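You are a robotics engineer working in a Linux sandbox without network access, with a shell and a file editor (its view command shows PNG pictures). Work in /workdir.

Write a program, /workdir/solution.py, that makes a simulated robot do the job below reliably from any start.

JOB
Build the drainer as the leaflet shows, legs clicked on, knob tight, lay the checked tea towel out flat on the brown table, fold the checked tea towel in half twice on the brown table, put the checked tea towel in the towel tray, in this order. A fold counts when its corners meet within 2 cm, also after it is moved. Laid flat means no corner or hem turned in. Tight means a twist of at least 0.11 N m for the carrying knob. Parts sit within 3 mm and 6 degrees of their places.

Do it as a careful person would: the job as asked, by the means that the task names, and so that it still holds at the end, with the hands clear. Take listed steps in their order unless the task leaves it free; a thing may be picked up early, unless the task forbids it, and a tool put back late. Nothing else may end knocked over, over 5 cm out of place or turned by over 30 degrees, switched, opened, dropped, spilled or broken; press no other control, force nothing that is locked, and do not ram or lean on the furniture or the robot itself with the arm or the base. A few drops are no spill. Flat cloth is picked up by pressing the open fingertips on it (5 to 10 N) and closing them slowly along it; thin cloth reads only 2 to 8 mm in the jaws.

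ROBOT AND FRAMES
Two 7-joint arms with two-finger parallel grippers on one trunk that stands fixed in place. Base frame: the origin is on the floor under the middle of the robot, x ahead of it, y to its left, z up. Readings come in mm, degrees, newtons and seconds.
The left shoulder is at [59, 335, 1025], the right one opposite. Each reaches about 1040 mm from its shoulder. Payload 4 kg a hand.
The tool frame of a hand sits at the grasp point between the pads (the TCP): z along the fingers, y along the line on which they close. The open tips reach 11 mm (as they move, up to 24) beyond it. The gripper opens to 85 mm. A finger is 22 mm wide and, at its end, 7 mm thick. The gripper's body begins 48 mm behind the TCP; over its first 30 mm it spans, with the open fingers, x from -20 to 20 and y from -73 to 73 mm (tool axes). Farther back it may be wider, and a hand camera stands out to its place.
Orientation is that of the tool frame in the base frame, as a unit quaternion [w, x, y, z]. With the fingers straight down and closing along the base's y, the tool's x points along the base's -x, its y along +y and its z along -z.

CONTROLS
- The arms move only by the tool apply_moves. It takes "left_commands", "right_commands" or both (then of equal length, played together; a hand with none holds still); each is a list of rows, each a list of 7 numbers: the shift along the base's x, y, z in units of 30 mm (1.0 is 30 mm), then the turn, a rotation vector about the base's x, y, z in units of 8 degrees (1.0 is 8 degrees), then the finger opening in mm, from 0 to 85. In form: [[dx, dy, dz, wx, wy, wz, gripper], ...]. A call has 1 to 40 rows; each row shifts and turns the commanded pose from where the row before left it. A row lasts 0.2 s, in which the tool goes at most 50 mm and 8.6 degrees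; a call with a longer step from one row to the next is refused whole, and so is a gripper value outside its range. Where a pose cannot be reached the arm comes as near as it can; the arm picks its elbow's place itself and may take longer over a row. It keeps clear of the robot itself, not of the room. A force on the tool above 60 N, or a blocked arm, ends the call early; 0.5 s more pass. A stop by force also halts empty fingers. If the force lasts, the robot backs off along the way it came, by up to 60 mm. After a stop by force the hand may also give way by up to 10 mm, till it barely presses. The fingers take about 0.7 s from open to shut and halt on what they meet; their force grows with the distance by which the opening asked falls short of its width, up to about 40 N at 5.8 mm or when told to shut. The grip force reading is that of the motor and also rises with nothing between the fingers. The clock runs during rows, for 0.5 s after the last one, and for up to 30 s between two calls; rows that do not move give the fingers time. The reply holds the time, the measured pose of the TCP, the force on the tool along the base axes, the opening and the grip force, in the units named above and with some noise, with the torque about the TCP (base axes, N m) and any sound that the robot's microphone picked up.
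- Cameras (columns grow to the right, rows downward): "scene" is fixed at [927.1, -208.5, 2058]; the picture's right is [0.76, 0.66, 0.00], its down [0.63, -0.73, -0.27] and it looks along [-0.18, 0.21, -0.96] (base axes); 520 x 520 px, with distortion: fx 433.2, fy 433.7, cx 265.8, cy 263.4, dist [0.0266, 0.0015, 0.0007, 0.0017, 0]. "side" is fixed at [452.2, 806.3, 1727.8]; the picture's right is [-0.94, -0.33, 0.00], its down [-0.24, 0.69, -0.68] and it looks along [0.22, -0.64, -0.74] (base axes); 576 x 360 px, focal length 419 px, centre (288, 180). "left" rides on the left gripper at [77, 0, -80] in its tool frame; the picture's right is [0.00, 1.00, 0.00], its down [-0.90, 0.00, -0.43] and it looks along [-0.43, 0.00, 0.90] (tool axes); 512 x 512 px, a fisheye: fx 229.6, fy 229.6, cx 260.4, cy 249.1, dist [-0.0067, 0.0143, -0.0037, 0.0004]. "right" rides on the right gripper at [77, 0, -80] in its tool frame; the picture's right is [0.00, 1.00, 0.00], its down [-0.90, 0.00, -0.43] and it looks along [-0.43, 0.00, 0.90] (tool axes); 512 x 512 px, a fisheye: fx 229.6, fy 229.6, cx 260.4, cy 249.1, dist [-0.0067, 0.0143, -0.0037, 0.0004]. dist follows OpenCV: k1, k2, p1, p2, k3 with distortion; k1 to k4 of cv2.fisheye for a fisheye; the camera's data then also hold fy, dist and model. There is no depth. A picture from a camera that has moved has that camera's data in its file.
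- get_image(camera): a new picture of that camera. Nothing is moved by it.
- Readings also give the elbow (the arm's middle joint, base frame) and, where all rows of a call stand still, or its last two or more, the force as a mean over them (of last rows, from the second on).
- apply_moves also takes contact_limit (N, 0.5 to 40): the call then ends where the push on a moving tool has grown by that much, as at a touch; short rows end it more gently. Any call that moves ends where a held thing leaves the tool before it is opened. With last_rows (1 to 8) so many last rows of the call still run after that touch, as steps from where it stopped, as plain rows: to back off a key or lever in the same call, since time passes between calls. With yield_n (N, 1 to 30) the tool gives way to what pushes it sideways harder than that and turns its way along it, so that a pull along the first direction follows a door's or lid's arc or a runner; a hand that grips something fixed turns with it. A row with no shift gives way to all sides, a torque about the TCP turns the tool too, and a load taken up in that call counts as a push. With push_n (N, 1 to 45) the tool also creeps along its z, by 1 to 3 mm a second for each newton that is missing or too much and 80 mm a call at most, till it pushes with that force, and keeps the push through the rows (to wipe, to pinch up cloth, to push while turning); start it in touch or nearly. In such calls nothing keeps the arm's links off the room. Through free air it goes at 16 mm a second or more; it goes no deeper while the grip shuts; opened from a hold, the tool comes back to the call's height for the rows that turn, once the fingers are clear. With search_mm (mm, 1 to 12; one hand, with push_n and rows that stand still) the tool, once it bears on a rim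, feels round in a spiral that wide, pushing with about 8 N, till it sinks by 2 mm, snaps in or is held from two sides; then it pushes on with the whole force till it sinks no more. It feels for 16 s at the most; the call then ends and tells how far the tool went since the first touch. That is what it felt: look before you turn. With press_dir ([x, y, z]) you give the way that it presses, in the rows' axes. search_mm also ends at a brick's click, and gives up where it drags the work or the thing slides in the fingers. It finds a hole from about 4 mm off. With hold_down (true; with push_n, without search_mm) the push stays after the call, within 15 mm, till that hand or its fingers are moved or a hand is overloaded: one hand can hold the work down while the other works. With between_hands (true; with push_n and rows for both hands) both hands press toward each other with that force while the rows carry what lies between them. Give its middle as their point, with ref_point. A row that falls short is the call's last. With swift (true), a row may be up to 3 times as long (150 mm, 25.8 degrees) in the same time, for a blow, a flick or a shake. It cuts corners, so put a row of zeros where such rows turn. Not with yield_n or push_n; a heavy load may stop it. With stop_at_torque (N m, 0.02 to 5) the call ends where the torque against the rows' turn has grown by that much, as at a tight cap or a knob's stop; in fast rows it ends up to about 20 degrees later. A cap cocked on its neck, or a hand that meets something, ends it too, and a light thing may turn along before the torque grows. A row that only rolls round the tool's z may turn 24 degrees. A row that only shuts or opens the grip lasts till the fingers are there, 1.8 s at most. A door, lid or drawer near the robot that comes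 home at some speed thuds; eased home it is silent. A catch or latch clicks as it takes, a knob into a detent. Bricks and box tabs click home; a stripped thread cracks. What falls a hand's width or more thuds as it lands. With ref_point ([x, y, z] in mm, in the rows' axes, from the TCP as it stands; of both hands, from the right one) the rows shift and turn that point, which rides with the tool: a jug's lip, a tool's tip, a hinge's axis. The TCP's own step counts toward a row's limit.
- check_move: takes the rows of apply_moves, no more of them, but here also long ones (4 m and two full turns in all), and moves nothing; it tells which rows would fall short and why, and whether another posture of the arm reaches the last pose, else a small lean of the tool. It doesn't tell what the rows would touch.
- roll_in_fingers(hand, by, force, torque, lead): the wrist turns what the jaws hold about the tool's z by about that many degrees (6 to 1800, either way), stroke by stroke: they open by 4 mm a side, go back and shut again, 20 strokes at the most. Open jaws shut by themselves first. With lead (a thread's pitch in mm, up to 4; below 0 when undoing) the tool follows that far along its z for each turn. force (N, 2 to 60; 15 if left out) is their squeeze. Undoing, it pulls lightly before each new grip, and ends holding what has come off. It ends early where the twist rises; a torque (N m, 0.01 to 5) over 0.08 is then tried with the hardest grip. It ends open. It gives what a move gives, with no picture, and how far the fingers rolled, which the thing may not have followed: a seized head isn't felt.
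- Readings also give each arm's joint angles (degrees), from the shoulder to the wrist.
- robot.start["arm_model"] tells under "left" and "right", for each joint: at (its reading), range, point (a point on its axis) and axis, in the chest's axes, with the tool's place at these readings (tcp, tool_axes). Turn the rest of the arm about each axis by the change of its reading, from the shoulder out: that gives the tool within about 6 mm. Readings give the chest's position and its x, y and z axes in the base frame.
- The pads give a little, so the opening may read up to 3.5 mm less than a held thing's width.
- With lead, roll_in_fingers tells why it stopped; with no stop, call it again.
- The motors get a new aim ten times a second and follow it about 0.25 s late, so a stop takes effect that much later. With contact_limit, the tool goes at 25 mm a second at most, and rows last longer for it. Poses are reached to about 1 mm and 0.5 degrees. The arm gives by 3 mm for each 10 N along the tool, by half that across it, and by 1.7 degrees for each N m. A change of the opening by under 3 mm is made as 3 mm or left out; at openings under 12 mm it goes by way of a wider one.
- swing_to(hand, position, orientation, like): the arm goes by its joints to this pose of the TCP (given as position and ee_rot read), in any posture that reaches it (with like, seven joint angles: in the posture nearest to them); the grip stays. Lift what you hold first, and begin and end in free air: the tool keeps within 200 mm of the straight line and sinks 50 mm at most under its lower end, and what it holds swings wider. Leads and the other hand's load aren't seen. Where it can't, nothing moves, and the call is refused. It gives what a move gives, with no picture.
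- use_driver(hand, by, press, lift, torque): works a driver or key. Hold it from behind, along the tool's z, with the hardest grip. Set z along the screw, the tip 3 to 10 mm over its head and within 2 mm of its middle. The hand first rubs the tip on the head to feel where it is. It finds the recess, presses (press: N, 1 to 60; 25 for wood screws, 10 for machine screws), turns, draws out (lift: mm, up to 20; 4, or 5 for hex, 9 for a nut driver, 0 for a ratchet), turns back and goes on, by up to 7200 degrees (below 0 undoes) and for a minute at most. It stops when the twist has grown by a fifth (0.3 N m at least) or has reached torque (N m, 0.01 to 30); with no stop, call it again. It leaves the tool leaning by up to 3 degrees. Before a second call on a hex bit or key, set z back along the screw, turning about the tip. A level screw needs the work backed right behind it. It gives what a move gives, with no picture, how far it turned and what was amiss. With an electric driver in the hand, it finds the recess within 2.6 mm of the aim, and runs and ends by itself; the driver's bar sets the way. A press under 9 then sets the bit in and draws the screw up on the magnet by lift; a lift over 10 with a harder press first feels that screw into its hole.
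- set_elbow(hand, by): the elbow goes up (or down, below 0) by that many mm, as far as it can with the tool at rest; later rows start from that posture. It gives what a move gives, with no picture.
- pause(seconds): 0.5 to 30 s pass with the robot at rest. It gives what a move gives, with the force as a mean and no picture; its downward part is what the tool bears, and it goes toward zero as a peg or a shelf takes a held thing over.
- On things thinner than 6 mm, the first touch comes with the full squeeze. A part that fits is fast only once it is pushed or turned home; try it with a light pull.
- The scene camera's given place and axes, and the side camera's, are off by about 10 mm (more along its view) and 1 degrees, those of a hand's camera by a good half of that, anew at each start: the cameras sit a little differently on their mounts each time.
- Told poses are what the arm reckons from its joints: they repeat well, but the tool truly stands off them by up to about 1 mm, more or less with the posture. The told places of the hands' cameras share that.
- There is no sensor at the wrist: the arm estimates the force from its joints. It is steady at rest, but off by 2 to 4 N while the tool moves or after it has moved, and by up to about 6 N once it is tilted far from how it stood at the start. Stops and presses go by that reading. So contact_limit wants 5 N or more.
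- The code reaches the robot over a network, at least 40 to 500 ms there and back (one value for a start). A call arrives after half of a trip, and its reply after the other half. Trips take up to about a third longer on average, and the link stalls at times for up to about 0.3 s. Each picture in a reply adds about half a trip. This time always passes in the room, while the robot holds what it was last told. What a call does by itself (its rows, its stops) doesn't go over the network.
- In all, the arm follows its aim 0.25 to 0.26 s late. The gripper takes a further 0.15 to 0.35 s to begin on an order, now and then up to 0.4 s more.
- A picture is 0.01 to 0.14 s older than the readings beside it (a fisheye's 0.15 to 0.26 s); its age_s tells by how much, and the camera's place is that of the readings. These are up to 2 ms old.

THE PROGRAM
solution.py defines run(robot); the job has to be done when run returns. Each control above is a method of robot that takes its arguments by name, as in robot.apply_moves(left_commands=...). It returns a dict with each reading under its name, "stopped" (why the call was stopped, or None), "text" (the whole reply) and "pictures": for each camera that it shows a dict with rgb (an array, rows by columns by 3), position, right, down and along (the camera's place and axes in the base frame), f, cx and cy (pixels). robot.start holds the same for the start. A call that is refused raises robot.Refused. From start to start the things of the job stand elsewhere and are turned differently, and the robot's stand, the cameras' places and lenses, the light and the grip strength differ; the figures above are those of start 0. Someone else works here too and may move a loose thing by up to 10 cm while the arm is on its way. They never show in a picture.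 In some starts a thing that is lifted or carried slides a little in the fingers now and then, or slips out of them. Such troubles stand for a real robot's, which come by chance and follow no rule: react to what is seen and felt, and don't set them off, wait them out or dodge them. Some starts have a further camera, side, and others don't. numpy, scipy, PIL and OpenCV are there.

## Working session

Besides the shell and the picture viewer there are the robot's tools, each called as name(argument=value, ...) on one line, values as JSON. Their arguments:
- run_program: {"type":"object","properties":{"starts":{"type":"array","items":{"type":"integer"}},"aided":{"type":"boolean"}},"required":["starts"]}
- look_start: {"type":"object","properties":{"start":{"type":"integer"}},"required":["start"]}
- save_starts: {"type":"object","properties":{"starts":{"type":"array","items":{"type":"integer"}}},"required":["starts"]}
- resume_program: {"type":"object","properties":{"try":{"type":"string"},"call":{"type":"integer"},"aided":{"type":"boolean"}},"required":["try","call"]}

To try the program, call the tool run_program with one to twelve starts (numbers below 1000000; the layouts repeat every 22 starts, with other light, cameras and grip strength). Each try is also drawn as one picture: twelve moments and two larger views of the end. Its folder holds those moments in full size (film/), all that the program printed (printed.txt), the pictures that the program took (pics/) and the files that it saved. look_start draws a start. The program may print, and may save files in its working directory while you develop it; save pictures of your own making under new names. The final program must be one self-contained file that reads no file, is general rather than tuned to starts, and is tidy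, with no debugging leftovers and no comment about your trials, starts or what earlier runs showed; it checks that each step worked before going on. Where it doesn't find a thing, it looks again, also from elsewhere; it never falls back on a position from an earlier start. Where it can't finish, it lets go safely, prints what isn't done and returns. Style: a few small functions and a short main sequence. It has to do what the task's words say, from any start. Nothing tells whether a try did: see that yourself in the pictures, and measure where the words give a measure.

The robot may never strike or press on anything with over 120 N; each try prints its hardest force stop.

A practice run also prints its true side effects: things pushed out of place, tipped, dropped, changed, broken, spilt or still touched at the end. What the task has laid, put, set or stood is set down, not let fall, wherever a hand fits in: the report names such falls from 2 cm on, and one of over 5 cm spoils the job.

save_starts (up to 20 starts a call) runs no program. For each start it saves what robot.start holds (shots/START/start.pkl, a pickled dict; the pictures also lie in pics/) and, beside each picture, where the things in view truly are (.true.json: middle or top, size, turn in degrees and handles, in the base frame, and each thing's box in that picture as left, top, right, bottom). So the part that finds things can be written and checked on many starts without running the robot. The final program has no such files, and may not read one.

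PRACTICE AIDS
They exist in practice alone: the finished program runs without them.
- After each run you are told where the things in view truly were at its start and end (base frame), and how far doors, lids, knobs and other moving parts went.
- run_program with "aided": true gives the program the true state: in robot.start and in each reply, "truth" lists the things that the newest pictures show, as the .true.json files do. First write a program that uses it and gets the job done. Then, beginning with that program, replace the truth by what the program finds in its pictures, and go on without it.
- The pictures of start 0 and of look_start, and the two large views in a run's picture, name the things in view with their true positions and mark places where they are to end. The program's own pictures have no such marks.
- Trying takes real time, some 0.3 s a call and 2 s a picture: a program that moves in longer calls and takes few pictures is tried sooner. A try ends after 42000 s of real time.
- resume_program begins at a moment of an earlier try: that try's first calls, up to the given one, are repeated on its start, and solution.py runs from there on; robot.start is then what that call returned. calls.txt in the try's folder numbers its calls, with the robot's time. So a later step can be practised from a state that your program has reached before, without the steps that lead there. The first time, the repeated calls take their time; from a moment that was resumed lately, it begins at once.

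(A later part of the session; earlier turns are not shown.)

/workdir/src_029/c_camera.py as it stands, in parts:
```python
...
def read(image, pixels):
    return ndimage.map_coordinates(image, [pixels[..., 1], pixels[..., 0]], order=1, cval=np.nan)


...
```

View /workdir/v/m.png

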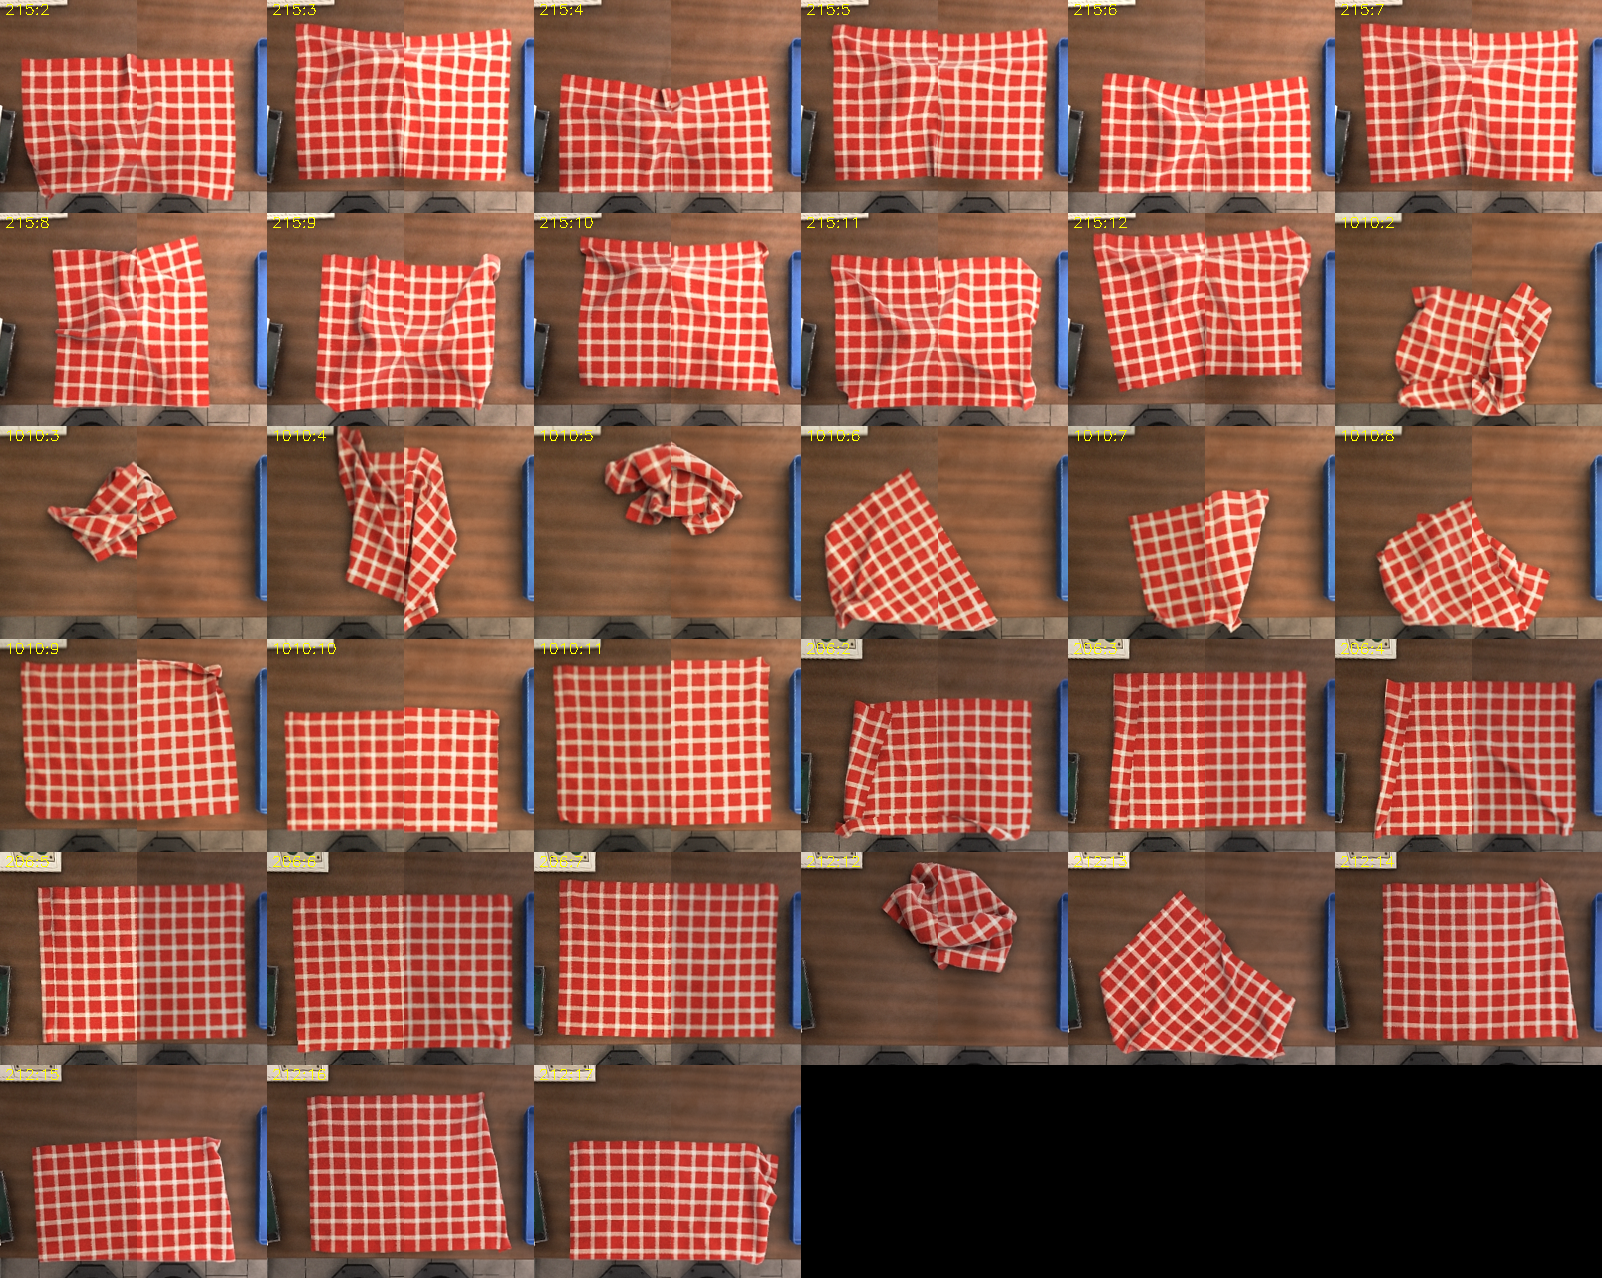

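```bash
cd /workdir && cat dev/clear.py; cat dev/exp11.py | head -60; echo ------; head -50 dev/exp12.py; grep -n "pinch\b" runs/029_start1004/log.txt | head -3; python3 - <<'E'
import re
L=open('/workdir/runs/029_start1004/log.txt').read()
L=L[L.index('> open_heap'):]
for P in L.split('SURVEY')[1:]:
    o=[P.split()[0]]; pend=set(); last={}
    for l in P.split('\n'):
        if m:=re.search(r'#\d+ (\d+)s ([lr]) \S+ w (\S+)/(\d+) ',l):
            t=m[1]
            if 'push_n:8' in l: pend.add(m[2])
            elif m[2] in pend: o.append(m[2]+m[3]+'/'+m[4]); pend.discard(m[2])
        if 'TIGHTEN' in l: o.append('T'+re.sub(r'left|right|[{}:]|0(?=,)|\.\d+(?=\))','',l.split()[-1]))
        if m:=re.search(r'= stretch (\d+)',l): o.append('S'+m[1])
    print(t,*o)
E
```

```text
def truth(A, cam='scene'): return A.robot.get_image(camera=cam)['truth']
BASES = [(610,358),(622,393),(617,394),(618,369),(598,336),(610,387),(621,420),(601,355),(610,360),(615,342),(613,371),(612,368),(621,352),(627,373),(608,363),(622,400),(618,418),(616,348),(614,362),(614,406),(614,421),(614,411)]
def layout_no(robot):
    b = [t for t in robot.start['truth'] if t['name'] == 'drainer base'][0]['centre'][:2]
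    return int(np.argmin(np.linalg.norm(np.array(BASES) - b, axis=1)))
def clear_table(A):
    names = ('cutlery cup', 'drainer leg', 'carrying knob', 'marker ring')
    home = {h: pose_of(h, (474, 230 * SIDE[h]), 936, 0, (10, 0)) for h in HANDS}
    A.move(home, swift=True, step=100, turn=24)
    def job(h, t):
        x, y, _ = t['centre']
        az = bearing(np.array([x - 59, y - 335 * SIDE[h]])); lean = max(0, (np.hypot(x - 59, y - 335 * SIDE[h]) - 660) / 5)
        z = {98: 822, 66: 790, 9: 743}[int(max(t['size'][2], 9))] if t.get('tilt', 0) < 30 else 743; w = min(85, t['size'][0] + 18)
        g = pose_of(h, (x, y), z, az * (lean > 0), unit(az) * lean); up = shifted(g, z=861 - g[2] + (45 if z > 800 else 0))
        out = up.copy(); out[0] = 430; out[1] = SIDE[h] * max(y * SIDE[h], 110)
        a = A.aim[h]
        tr = [(a + (up - a) * s, w) for s in (.25, .5, .75, 1)] + [(up + (g - up) * s, w) for s in (.4, .8, 1, 1)] + [(g, 0)] * 3 + [(g + (up - g) * s, 0) for s in (.5, 1)]
        return tr + [(up + (out - up) * s, 0) for s in (.33, .66, 1, 1)] + [(out, w + 5)]
    T = [t for t in A.robot.start['truth'] if t['name'] in names]
    for sweep in range(3):
        for group in ([t for t in T if t['name'] == names[0]], [t for t in T if t['name'] != names[0]]):
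            group.sort(key=lambda t: -t['centre'][1])
            while group:
                a = group.pop(0); far = [t for t in group if a['centre'][1] - t['centre'][1] > 175 and t['centre'][1] < 90 and a['centre'][1] > -60]
                if far:
                    group.remove(far[0]); A.play({'left': job('left', a), 'right': job('right', far[0])}, swift=True)
                else:
                    h = 'left' if a['centre'][1] > 20 else 'right'; o = 'right' if h == 'left' else 'left'; tr = job(h, a); b = A.aim[o].copy()
                    A.play({h: tr, o: [(b + (home[o] - b) * min(1, (i + 1) / 3), A.opening[o]) for i in range(len(tr))]}, swift=True)
        T = [t for t in truth(A) if t['name'] in names and t['centre'][2] > 735 and t['centre'][0] > 495]
        log('left over', A.reply['time'], [(t['name'], t['centre']) for t in T])
        if not T: break
_play, _row = Arms.play, Arms.row
def long_row(self, hand, pose, opening):
    before, after = turn_of(self.aim[hand]), turn_of(pose)
    shift = pose[:3] - self.aim[hand][:3] - after.apply([0, 0, TIP]) + before.apply([0, 0, TIP])
    turn = (after * before.inv()).as_rotvec(degrees=True)
    self.aim[hand], self.opening[hand] = np.array(pose, float), opening
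    return [*map(float, shift / 30), *map(float, turn / 8), float(opening)]
def play(self, tracks, **o):
    Arms.row = long_row if o.get('swift') else _row
    return _play(self, tracks, **o)
Arms.play = play
DROPS = {3: dict(plate=[0.5, 1.0], ring=[0.3], knob=[0.4], cup=[None, 0.5]),
         4: dict(leg=[0.4, None, 0.9], plate=[0.0], cup=[0.3, None, None, 0.9]),
         7: dict(leg=[None, 1.0], plate=[0.7], knob=[0.95], cup=[None, 1.0]),
         8: dict(leg=[0.0], plate=[0.3], ring=[1.0], knob=[0.0], cup=[0.0, None, None, None, 0.75]),
         10: dict(leg=[None, None, None, 0.75], plate=[0.85], ring=[0.75], knob=[1.0], cup=[None, None, 0.6])}
def force_drops(plan):
    f, g0, tp = carry_over, grasp, try_plate
    def drop(arms, part, goal, share):
        log('FORCED DROP', part, share); a = arms.aim['left']; p = a + share * (goal - a)
        if share: arms.move({'left': in_reach('left', np.r_[max(p[0], 630) if share < 0.8 else p[0], p[1], goal[2] if part is not BOSS else p[2], p[3:]])})
        arms.carried = None; arms.fingers(['left'], [opening_for(part)]); raise Lost
    def c(arms, part, drainer, seat):
        share = plan[part.name].pop(0) if plan.get(part.name) else None
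        if share is not None: drop(arms, part, raised(grip_at(part, drainer, seat), part.grip + (OVER_KNOB if part is CUP else OVER_CUPS + 15)), share)
        return f(arms, part, drainer, seat)
    def t(arms, plate, seat):
        STATE['seat'] = seat
        try: return tp(arms, plate, seat)
        finally: STATE['seat'] = None
    def g(arms, part, *a):
        r = g0(arms, part, *a)
        if r and part is BOSS and STATE.get('seat') is not None and plan.get('plate'):
            drop(arms, part, np.r_[STATE['seat'][:2], 867, arms.aim['left'][3:]], plan['plate'].pop(0))
        return r
    globals().update(carry_over=c, grasp=g, try_plate=t)
_run = run
def run(robot):
    k = layout_no(robot)
    def full(arms):
        STATE['cap'] = 1900; _run(arms.robot); log('DONE'); towel_truth(arms, 'done'); all_truth(arms, 'done')
    def drops(arms):
        STATE['cap'] = 1900; force_drops(DROPS[k])
        for hand in HANDS: arms.swing(hand, park_pose(hand), WRIST_DOWN)
        try: build_drainer(arms); print('built')
        finally: STATE['cap'] = 1e9; all_truth(arms, 'done')
        clear_hands(arms)
    def cloth(arms):
        STATE['cap'] = 800
        base = [t for t in robot.start['truth'] if t['name'] == 'drainer base'][0]['centre']
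        clear_table(arms)
        layout = lay_of_the_land(arms, calibrate(arms, 'left', BASE))
        for _ in range(5):
            fetch(arms, layout, survey_lane(arms, layout)); string_out(arms, layout)
            lay_flat(arms, layout, False); print('flat', arms.robot.t); log('FLAT AGAIN')
    guarded(robot, drops if k in DROPS else cloth if k in (5, 6, 9) else full)
------
PLANS = [dict(leg=[1, 0, 1, 0, 1, 0, 1, 1, 0], ring=[1]),
         dict(plate=[1], ring=[1, 1], knob=[1, 1, 1]),
         dict(cup=[1, 0, 1, 0, 1, 0, 1, 0]),
         dict(knob=[1], cup=[0, 1, 0, 1, 0, 1, 0])]
def force_drops(plan):
    g0, p0, r0, rp0, s0 = grasp, Arms.play, recover, recover_plate, sink_in
    rng = np.random.default_rng()
    def g(arms, part, *a):
        STATE['drop'] = None
        if not STATE.get('recovering') and plan.get(part.name) and plan[part.name][0] and arms.robot.t < 1600:
            if part is BOSS or not arms.aim['left'][4:].round(0).any():
                STATE['drop'] = [int(rng.integers(1, 11 if part is BOSS else 15)), part]
        return g0(arms, part, *a)
    def sink(arms, *a):
        STATE['drop'] = None
        r = s0(arms, *a)
        if r:
            STATE['cap'] = 2500
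            p = plan.get(STATE.get('part'))
            if p and not p[0]: p.pop(0)
        return r
    def play(self, tracks, **o):
        d = STATE.get('drop')
        if d and self.carried and list(tracks) == ['left']:
            tr = tracks['left']
            if d[0] >= len(tr): d[0] -= len(tr)
            else:
                k, part = d; STATE['drop'] = None; plan[part.name].pop(0); self.carried = None
                log('FORCED DROP', part, np.int32(tr[k][0][:3]))
                p0(self, {'left': tr[:k] + [(p, opening_for(part)) for p, _ in (tr[k:] + tr[-1:] * 2)[:3]]}, **o)
                STATE['cap'] = self.robot.t + 480
                raise Lost
        return p0(self, tracks, **o)
    def guard(f):
        def h(*a):
            STATE['recovering'] = True
            try: return f(*a)
            finally: STATE['recovering'] = False
        return h
    po = put_on
    def put(arms, part, *a):
        STATE['part'] = part.name; return po(arms, part, *a)
    Arms.play = play
    globals().update(grasp=g, recover=guard(r0), recover_plate=guard(rp0), sink_in=sink, put_on=put)
def run(robot):
    k = layout_no(robot)
    def body(arms):
        STATE['cap'] = 2500; force_drops(PLANS[(k - 14) % 22 % 4])
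        for hand in HANDS: arms.swing(hand, park_pose(hand), WRIST_DOWN)
        try:
760:  > pinch  {left:[792.0,106.0,743.8,158.0,18.5,-7.5]} [832.6,-30.1] 32 
765:  < pinch True
767:  > pinch  {right:[780.0,-18.0,742.8,-142.0,11.8,9.2]} [832.6,-30.1] 36 
1065 2 l2.0/37 r2.7/38 S134
1132 3 l9.0/29 l2.7/38 r2.0/38 S258
1182 4 r2.0/33 l2.3/38 S198
1225 5 l2.0/38 r2.7/38 S242
1280 6 l0.0/31 r2.3/38 l2.0/38 S289
1322 7 l2.3/38 r2.0/38 S338
1384 8 l2.0/34 r0.0/30 r0.0/28 r0.0/0
1435 9 l2.0/34 r2.0/37 S323
1491 10 l3.1/18 T(2.7,38) r2.3/37 S206
1554 11 l0.0/24 r2.3/36 l5.5/4 T(3.9,37),(2.3,36) S305
1624 12 l0.0/18 r0.0/26 l7.0/5 r7.0/6 T(3.5,4),(2.3,37) S307
1669 13 l2.0/38 r2.3/36 S356
1742 14 l5.1/2 r3.1/38 T(0.0,30),(3.1,38) l7.4/27 l2.3/38 S297
1817 15 l5.5/0 r6.2/3 T(0.0,30),(3.9,37) l2.3/37 r6.2/8 r3.5/38 S284
1859 16 l2.3/38 r2.7/35 S322
1929 17 l2.3/38 r0.0/31 r7.4/6 r7.4/7 S325
2003 18 l2.0/38 r0.0/29 r5.5/5 r5.1/24 S330
2068 19 l2.3/38 r0.0/30 r7.0/13 r4.3/38 S324
2120 20 l2.0/38 r0.0/23 r4.3/38 S322
2157 21 l2.0/36 r2.0/37 S307
2234 22 l2.0/37 r0.0/22 r5.5/5 r2.7/32 S259
2278 23 l2.0/38 r2.3/38 S372
2346 24 l2.3/38 r0.0/27 r0.8/31 S386
2401 25 l2.0/36 r3.5/14 S214
2456 26 l2.0/36 r2.0/32 S177
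2499 27 l3.1/15 r1.6/38 S387
2562 28 l2.0/38 r0.0/28 r1.6/38 S262
2632 29 l5.5/5 r5.5/4 l2.0/36 r6.6/6 r2.7/38 S249
2694 30 l2.3/38 r0.0/31 r1.6/34 S342
```

```bash
cd /workdir && awk '/> fold_across/{f=1} f' runs/029_start1001/log.txt | awk '/< take_end/{g=1} g' | head -36 | cut -c1-260; for r in runs/02[589]_start*; do grep -h -A12 "> fold_lengthwise" $r/log.txt | grep -v push_n | grep -oE " [lr] \[[^ ]* w [0-3]\.[0-9]/[0-9]+" | head -2 | awk '{printf "%s%s ",$1,$4}'; done; echo; for r in runs/02[589]_start*; do grep -h "SURVEY 2 " $r/log.txt | grep -oE "sides \([0-9]+" | cut -c8- | tr '\n' ' '; done
```

```text
  < take_end ([490.7,-47.0,0.0],61.14)
  #680 1326s l [440.5,32.9,1151.9] w 2.4/38 F [1.5,1.2,0.1] q[-51,-2,-59,118,102,-47,-30] e318   (left joints allow a turn about the tool's z of: [200.0, -140.0],right joints allow a turn about the tool's z of: [150.0, -200.0])
  #680 1326s r [443.2,-126.4,1150.3] w 2.4/37 F [-0.6,0.0,-1.9] q[-39,-2,-29,119,109,-62,-24] e-323   (left joints allow a turn about the tool's z of: [200.0, -140.0],right joints allow a turn about the tool's z of: [150.0, -200.0])
  #681 1334s l [656.4,32.8,892.4] w 2.4/38 F [1.1,0.5,1.3] q[-20,57,-45,95,118,-16,-15] e458   (left joints allow a turn about the tool's z of: [240.0, -170.0],right joints allow a turn about the tool's z of: [170.0, -230.0])
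  #681 1334s r [659.6,-126.3,892.2] w 2.4/38 F [-0.7,1.8,-1.5] q[-22,52,-30,95,113,-34,-10] e-464   (left joints allow a turn about the tool's z of: [240.0, -170.0],right joints allow a turn about the tool's z of: [170.0, -230.0])
  #683 pic 138 right
  #685 pic 139 left
  = near_hem ([543.0,-47.0,0.6],89.01)
  #686 1339s l [656.5,33.0,892.6] w 2.4/38 F [1.9,1.6,0.2] q[3,47,-5,96,88,-44,-2] e317 {hand:left,by:300}  (left hand out of reach, approached as far as the arm can: row 1)
  #687 1340s r [659.5,-126.3,892.3] w 2.4/38 F [-0.3,-0.1,-0.3] q[-15,49,-18,96,105,-42,-6] e-421 {hand:right,by:300}  (right hand out of reach, approached as far as the arm can: row 1)
  #688 1342s l [643.3,33.9,857.2] w 2.4/38 F [1.3,1.4,1.4] q[2,50,-6,99,83,-43,2] e320   (left joints allow a turn about the tool's z of: [170.0, -170.0],right joints allow a turn about the tool's z of: [170.0, -230.0])
  #688 1342s r [646.9,-126.0,857.2] w 2.4/38 F [-0.7,0.2,-0.5] q[-16,52,-18,97,102,-41,-1] e-429   (left joints allow a turn about the tool's z of: [170.0, -170.0],right joints allow a turn about the tool's z of: [170.0, -230.0])
  #689 1343s l [643.5,33.6,858.0] w 2.4/38 F [1.2,1.3,1.5] q[2,50,-6,99,84,-43,2] e319 {hand:left,by:300}  (left hand out of reach, approached as far as the arm can: row 1)
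  #690 1344s r [646.3,-125.4,857.5] w 2.4/37 F [0.5,0.0,-1.2] q[-11,51,-11,98,98,-46,0] e-401 {hand:right,by:300}  (right hand out of reach, approached as far as the arm can: row 1)
  #691 1345s l [595.2,33.4,810.7] w 2.4/38 F [0.5,2.4,0.9] q[3,53,-5,106,77,-44,12] e316   (left joints allow a turn about the tool's z of: [170.0, -360.0],right joints allow a turn about the tool's z of: [180.0, -230.0])
  #691 1345s r [596.6,-126.2,810.9] w 2.4/38 F [-0.4,-0.2,-0.8] q[-13,54,-12,105,94,-44,9] e-413   (left joints allow a turn about the tool's z of: [170.0, -360.0],right joints allow a turn about the tool's z of: [180.0, -230.0])
  > lay_end  [543.0,-47.0,0.6] 61.14 15 
   #692 1347s l [553.6,32.2,769.7] w 2.4/38 F [2.5,1.3,5.0] q[3,57,-6,111,70,-46,21] e314   (left joints allow a turn about the tool's z of: [200.0, -360.0],right joints allow a turn about the tool's z of: [190.0, -160.0])
   #692 1347s r [555.7,-126.5,770.1] w 2.4/38 F [1.7,2.1,2.8] q[-14,58,-12,110,89,-43,17] e-424   (left joints allow a turn about the tool's z of: [200.0, -360.0],right joints allow a turn about the tool's z of: [190.0, -160.0])
   #693 1349s l [553.1,32.4,769.3] w 25.5/0 F [0.4,1.6,1.8] q[3,57,-6,111,71,-46,19] e314   (left joints allow a turn about the tool's z of: [200.0, -360.0],right joints allow a turn about the tool's z of: [190.0, -160.0])
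   #693 1349s r [554.9,-126.4,769.6] w 26.4/0 F [0.7,0.9,2.3] q[-14,58,-12,110,89,-43,16] e-422   (left joints allow a turn about the tool's z of: [200.0, -360.0],right joints allow a turn about the tool's z of: [190.0, -160.0])
   #694 1350s l [552.7,32.9,838.8] w 25.5/0 F [0.8,0.7,1.1] q[2,47,-8,113,78,-43,8] e323   (left joints allow a turn about the tool's z of: [170.0, -360.0],right joints allow a turn about the tool's z of: [180.0, -230.0])
   #694 1350s r [554.9,-127.1,838.9] w 26.4/0 F [0.5,0.5,-2.8] q[-14,48,-12,112,96,-44,4] e-410   (left joints allow a turn about the tool's z of: [170.0, -360.0],right joints allow a turn about the tool's z of: [180.0, -230.0])
   #695 1352s l [520.5,147.9,1010.5] w 85.2/0 F [1.2,2.2,-0.3] q[-12,22,-3,122,95,-55,5] e369   (left joints allow a turn about the tool's z of: [170.0, -180.0])
   #696 1353s l [520.5,147.9,1010.5] w 85.2/0 F [1.2,2.1,-0.3] q[-12,22,-3,122,95,-55,5] e369 {hand:left,by:300}  (left hand out of reach, approached as far as the arm can: row 1)
   #697 1360s l [516.1,399.7,1019.4] w 85.2/0 F [0.1,-0.9,-1.6] q[2,15,16,94,-6,60,15] e331 {hand:left}  
   #698 1361s l [516.1,399.9,1019.2] w 85.2/0 F [-0.4,-1.6,-0.7] q[1,15,15,94,-7,60,16] e332   (left joints allow a turn about the tool's z of: [170.0, -240.0])
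   #699 1364s r [520.1,-149.0,1011.7] w 85.2/0 F [0.4,1.1,-2.6] q[-30,24,-26,121,98,-46,4] e-422   (right joints allow a turn about the tool's z of: [180.0, -170.0])
   #700 1365s r [520.1,-148.8,1011.9] w 85.2/0 F [-0.5,-0.7,-1.8] q[-19,22,-11,122,96,-52,5] e-388 {hand:right,by:300}  (right hand out of reach, approached as far as the arm can: row 1)
   #701 1373s r [516.4,-400.2,1020.2] w 85.2/0 F [-1.0,0.7,1.3] q[2,15,15,94,-7,60,15] e-331 {hand:right}  
   #702 1374s r [515.6,-399.3,1018.9] w 85.2/0 F [-0.7,0.6,1.2] q[2,15,15,94,-7,60,15] e-331   (right joints allow a turn about the tool's z of: [240.0, -170.0])
  < lay_end True
 < fold_across True
 #703 1377s r [550.3,-62.7,1020.2] w 85.2/0 F [0.9,-1.0,-0.4] q[37,28,10,73,0,68,-28] e-210   (right joints allow a turn about the tool's z of: [180.0, -240.0])
 #705 pic 140 right
 SURVEY 9 pic 140 head -87.11 ((790,-128),(778,60),(526,40),(542,-142)) sides (248,188,252,182) area 0.255 blunt 0.34 ymax 60.00
l2.4/42 r2.4/42 l2.4/46 r2.4/46 l2.4/38 r2.4/38 l2.3/43 r2.3/43 l2.5/42 r2.5/40 l2.4/37 r2.0/37 l2.5/42 r2.5/43 l2.4/39 r2.4/39 l2.4/31 r2.4/31 l2.3/43 r2.3/43 l2.4/40 r2.4/40 l2.4/38 r2.4/39 l2.4/46 r2.4/46 l2.4/38 r2.4/38 l2.4/37 r2.1/38 l2.4/45 r2.4/45 l2.3/36 r2.3/36 l2.4/43 r2.4/43 l2.3/38 r2.3/38 l2.4/33 r2.4/33 l2.4/36 r2.4/36 l2.0/40 r2.4/40 
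510 508 510 508 508 406 508 510 508 512 494 510 514 506 512 514 512 506 194 510 512 506 329 510 
```

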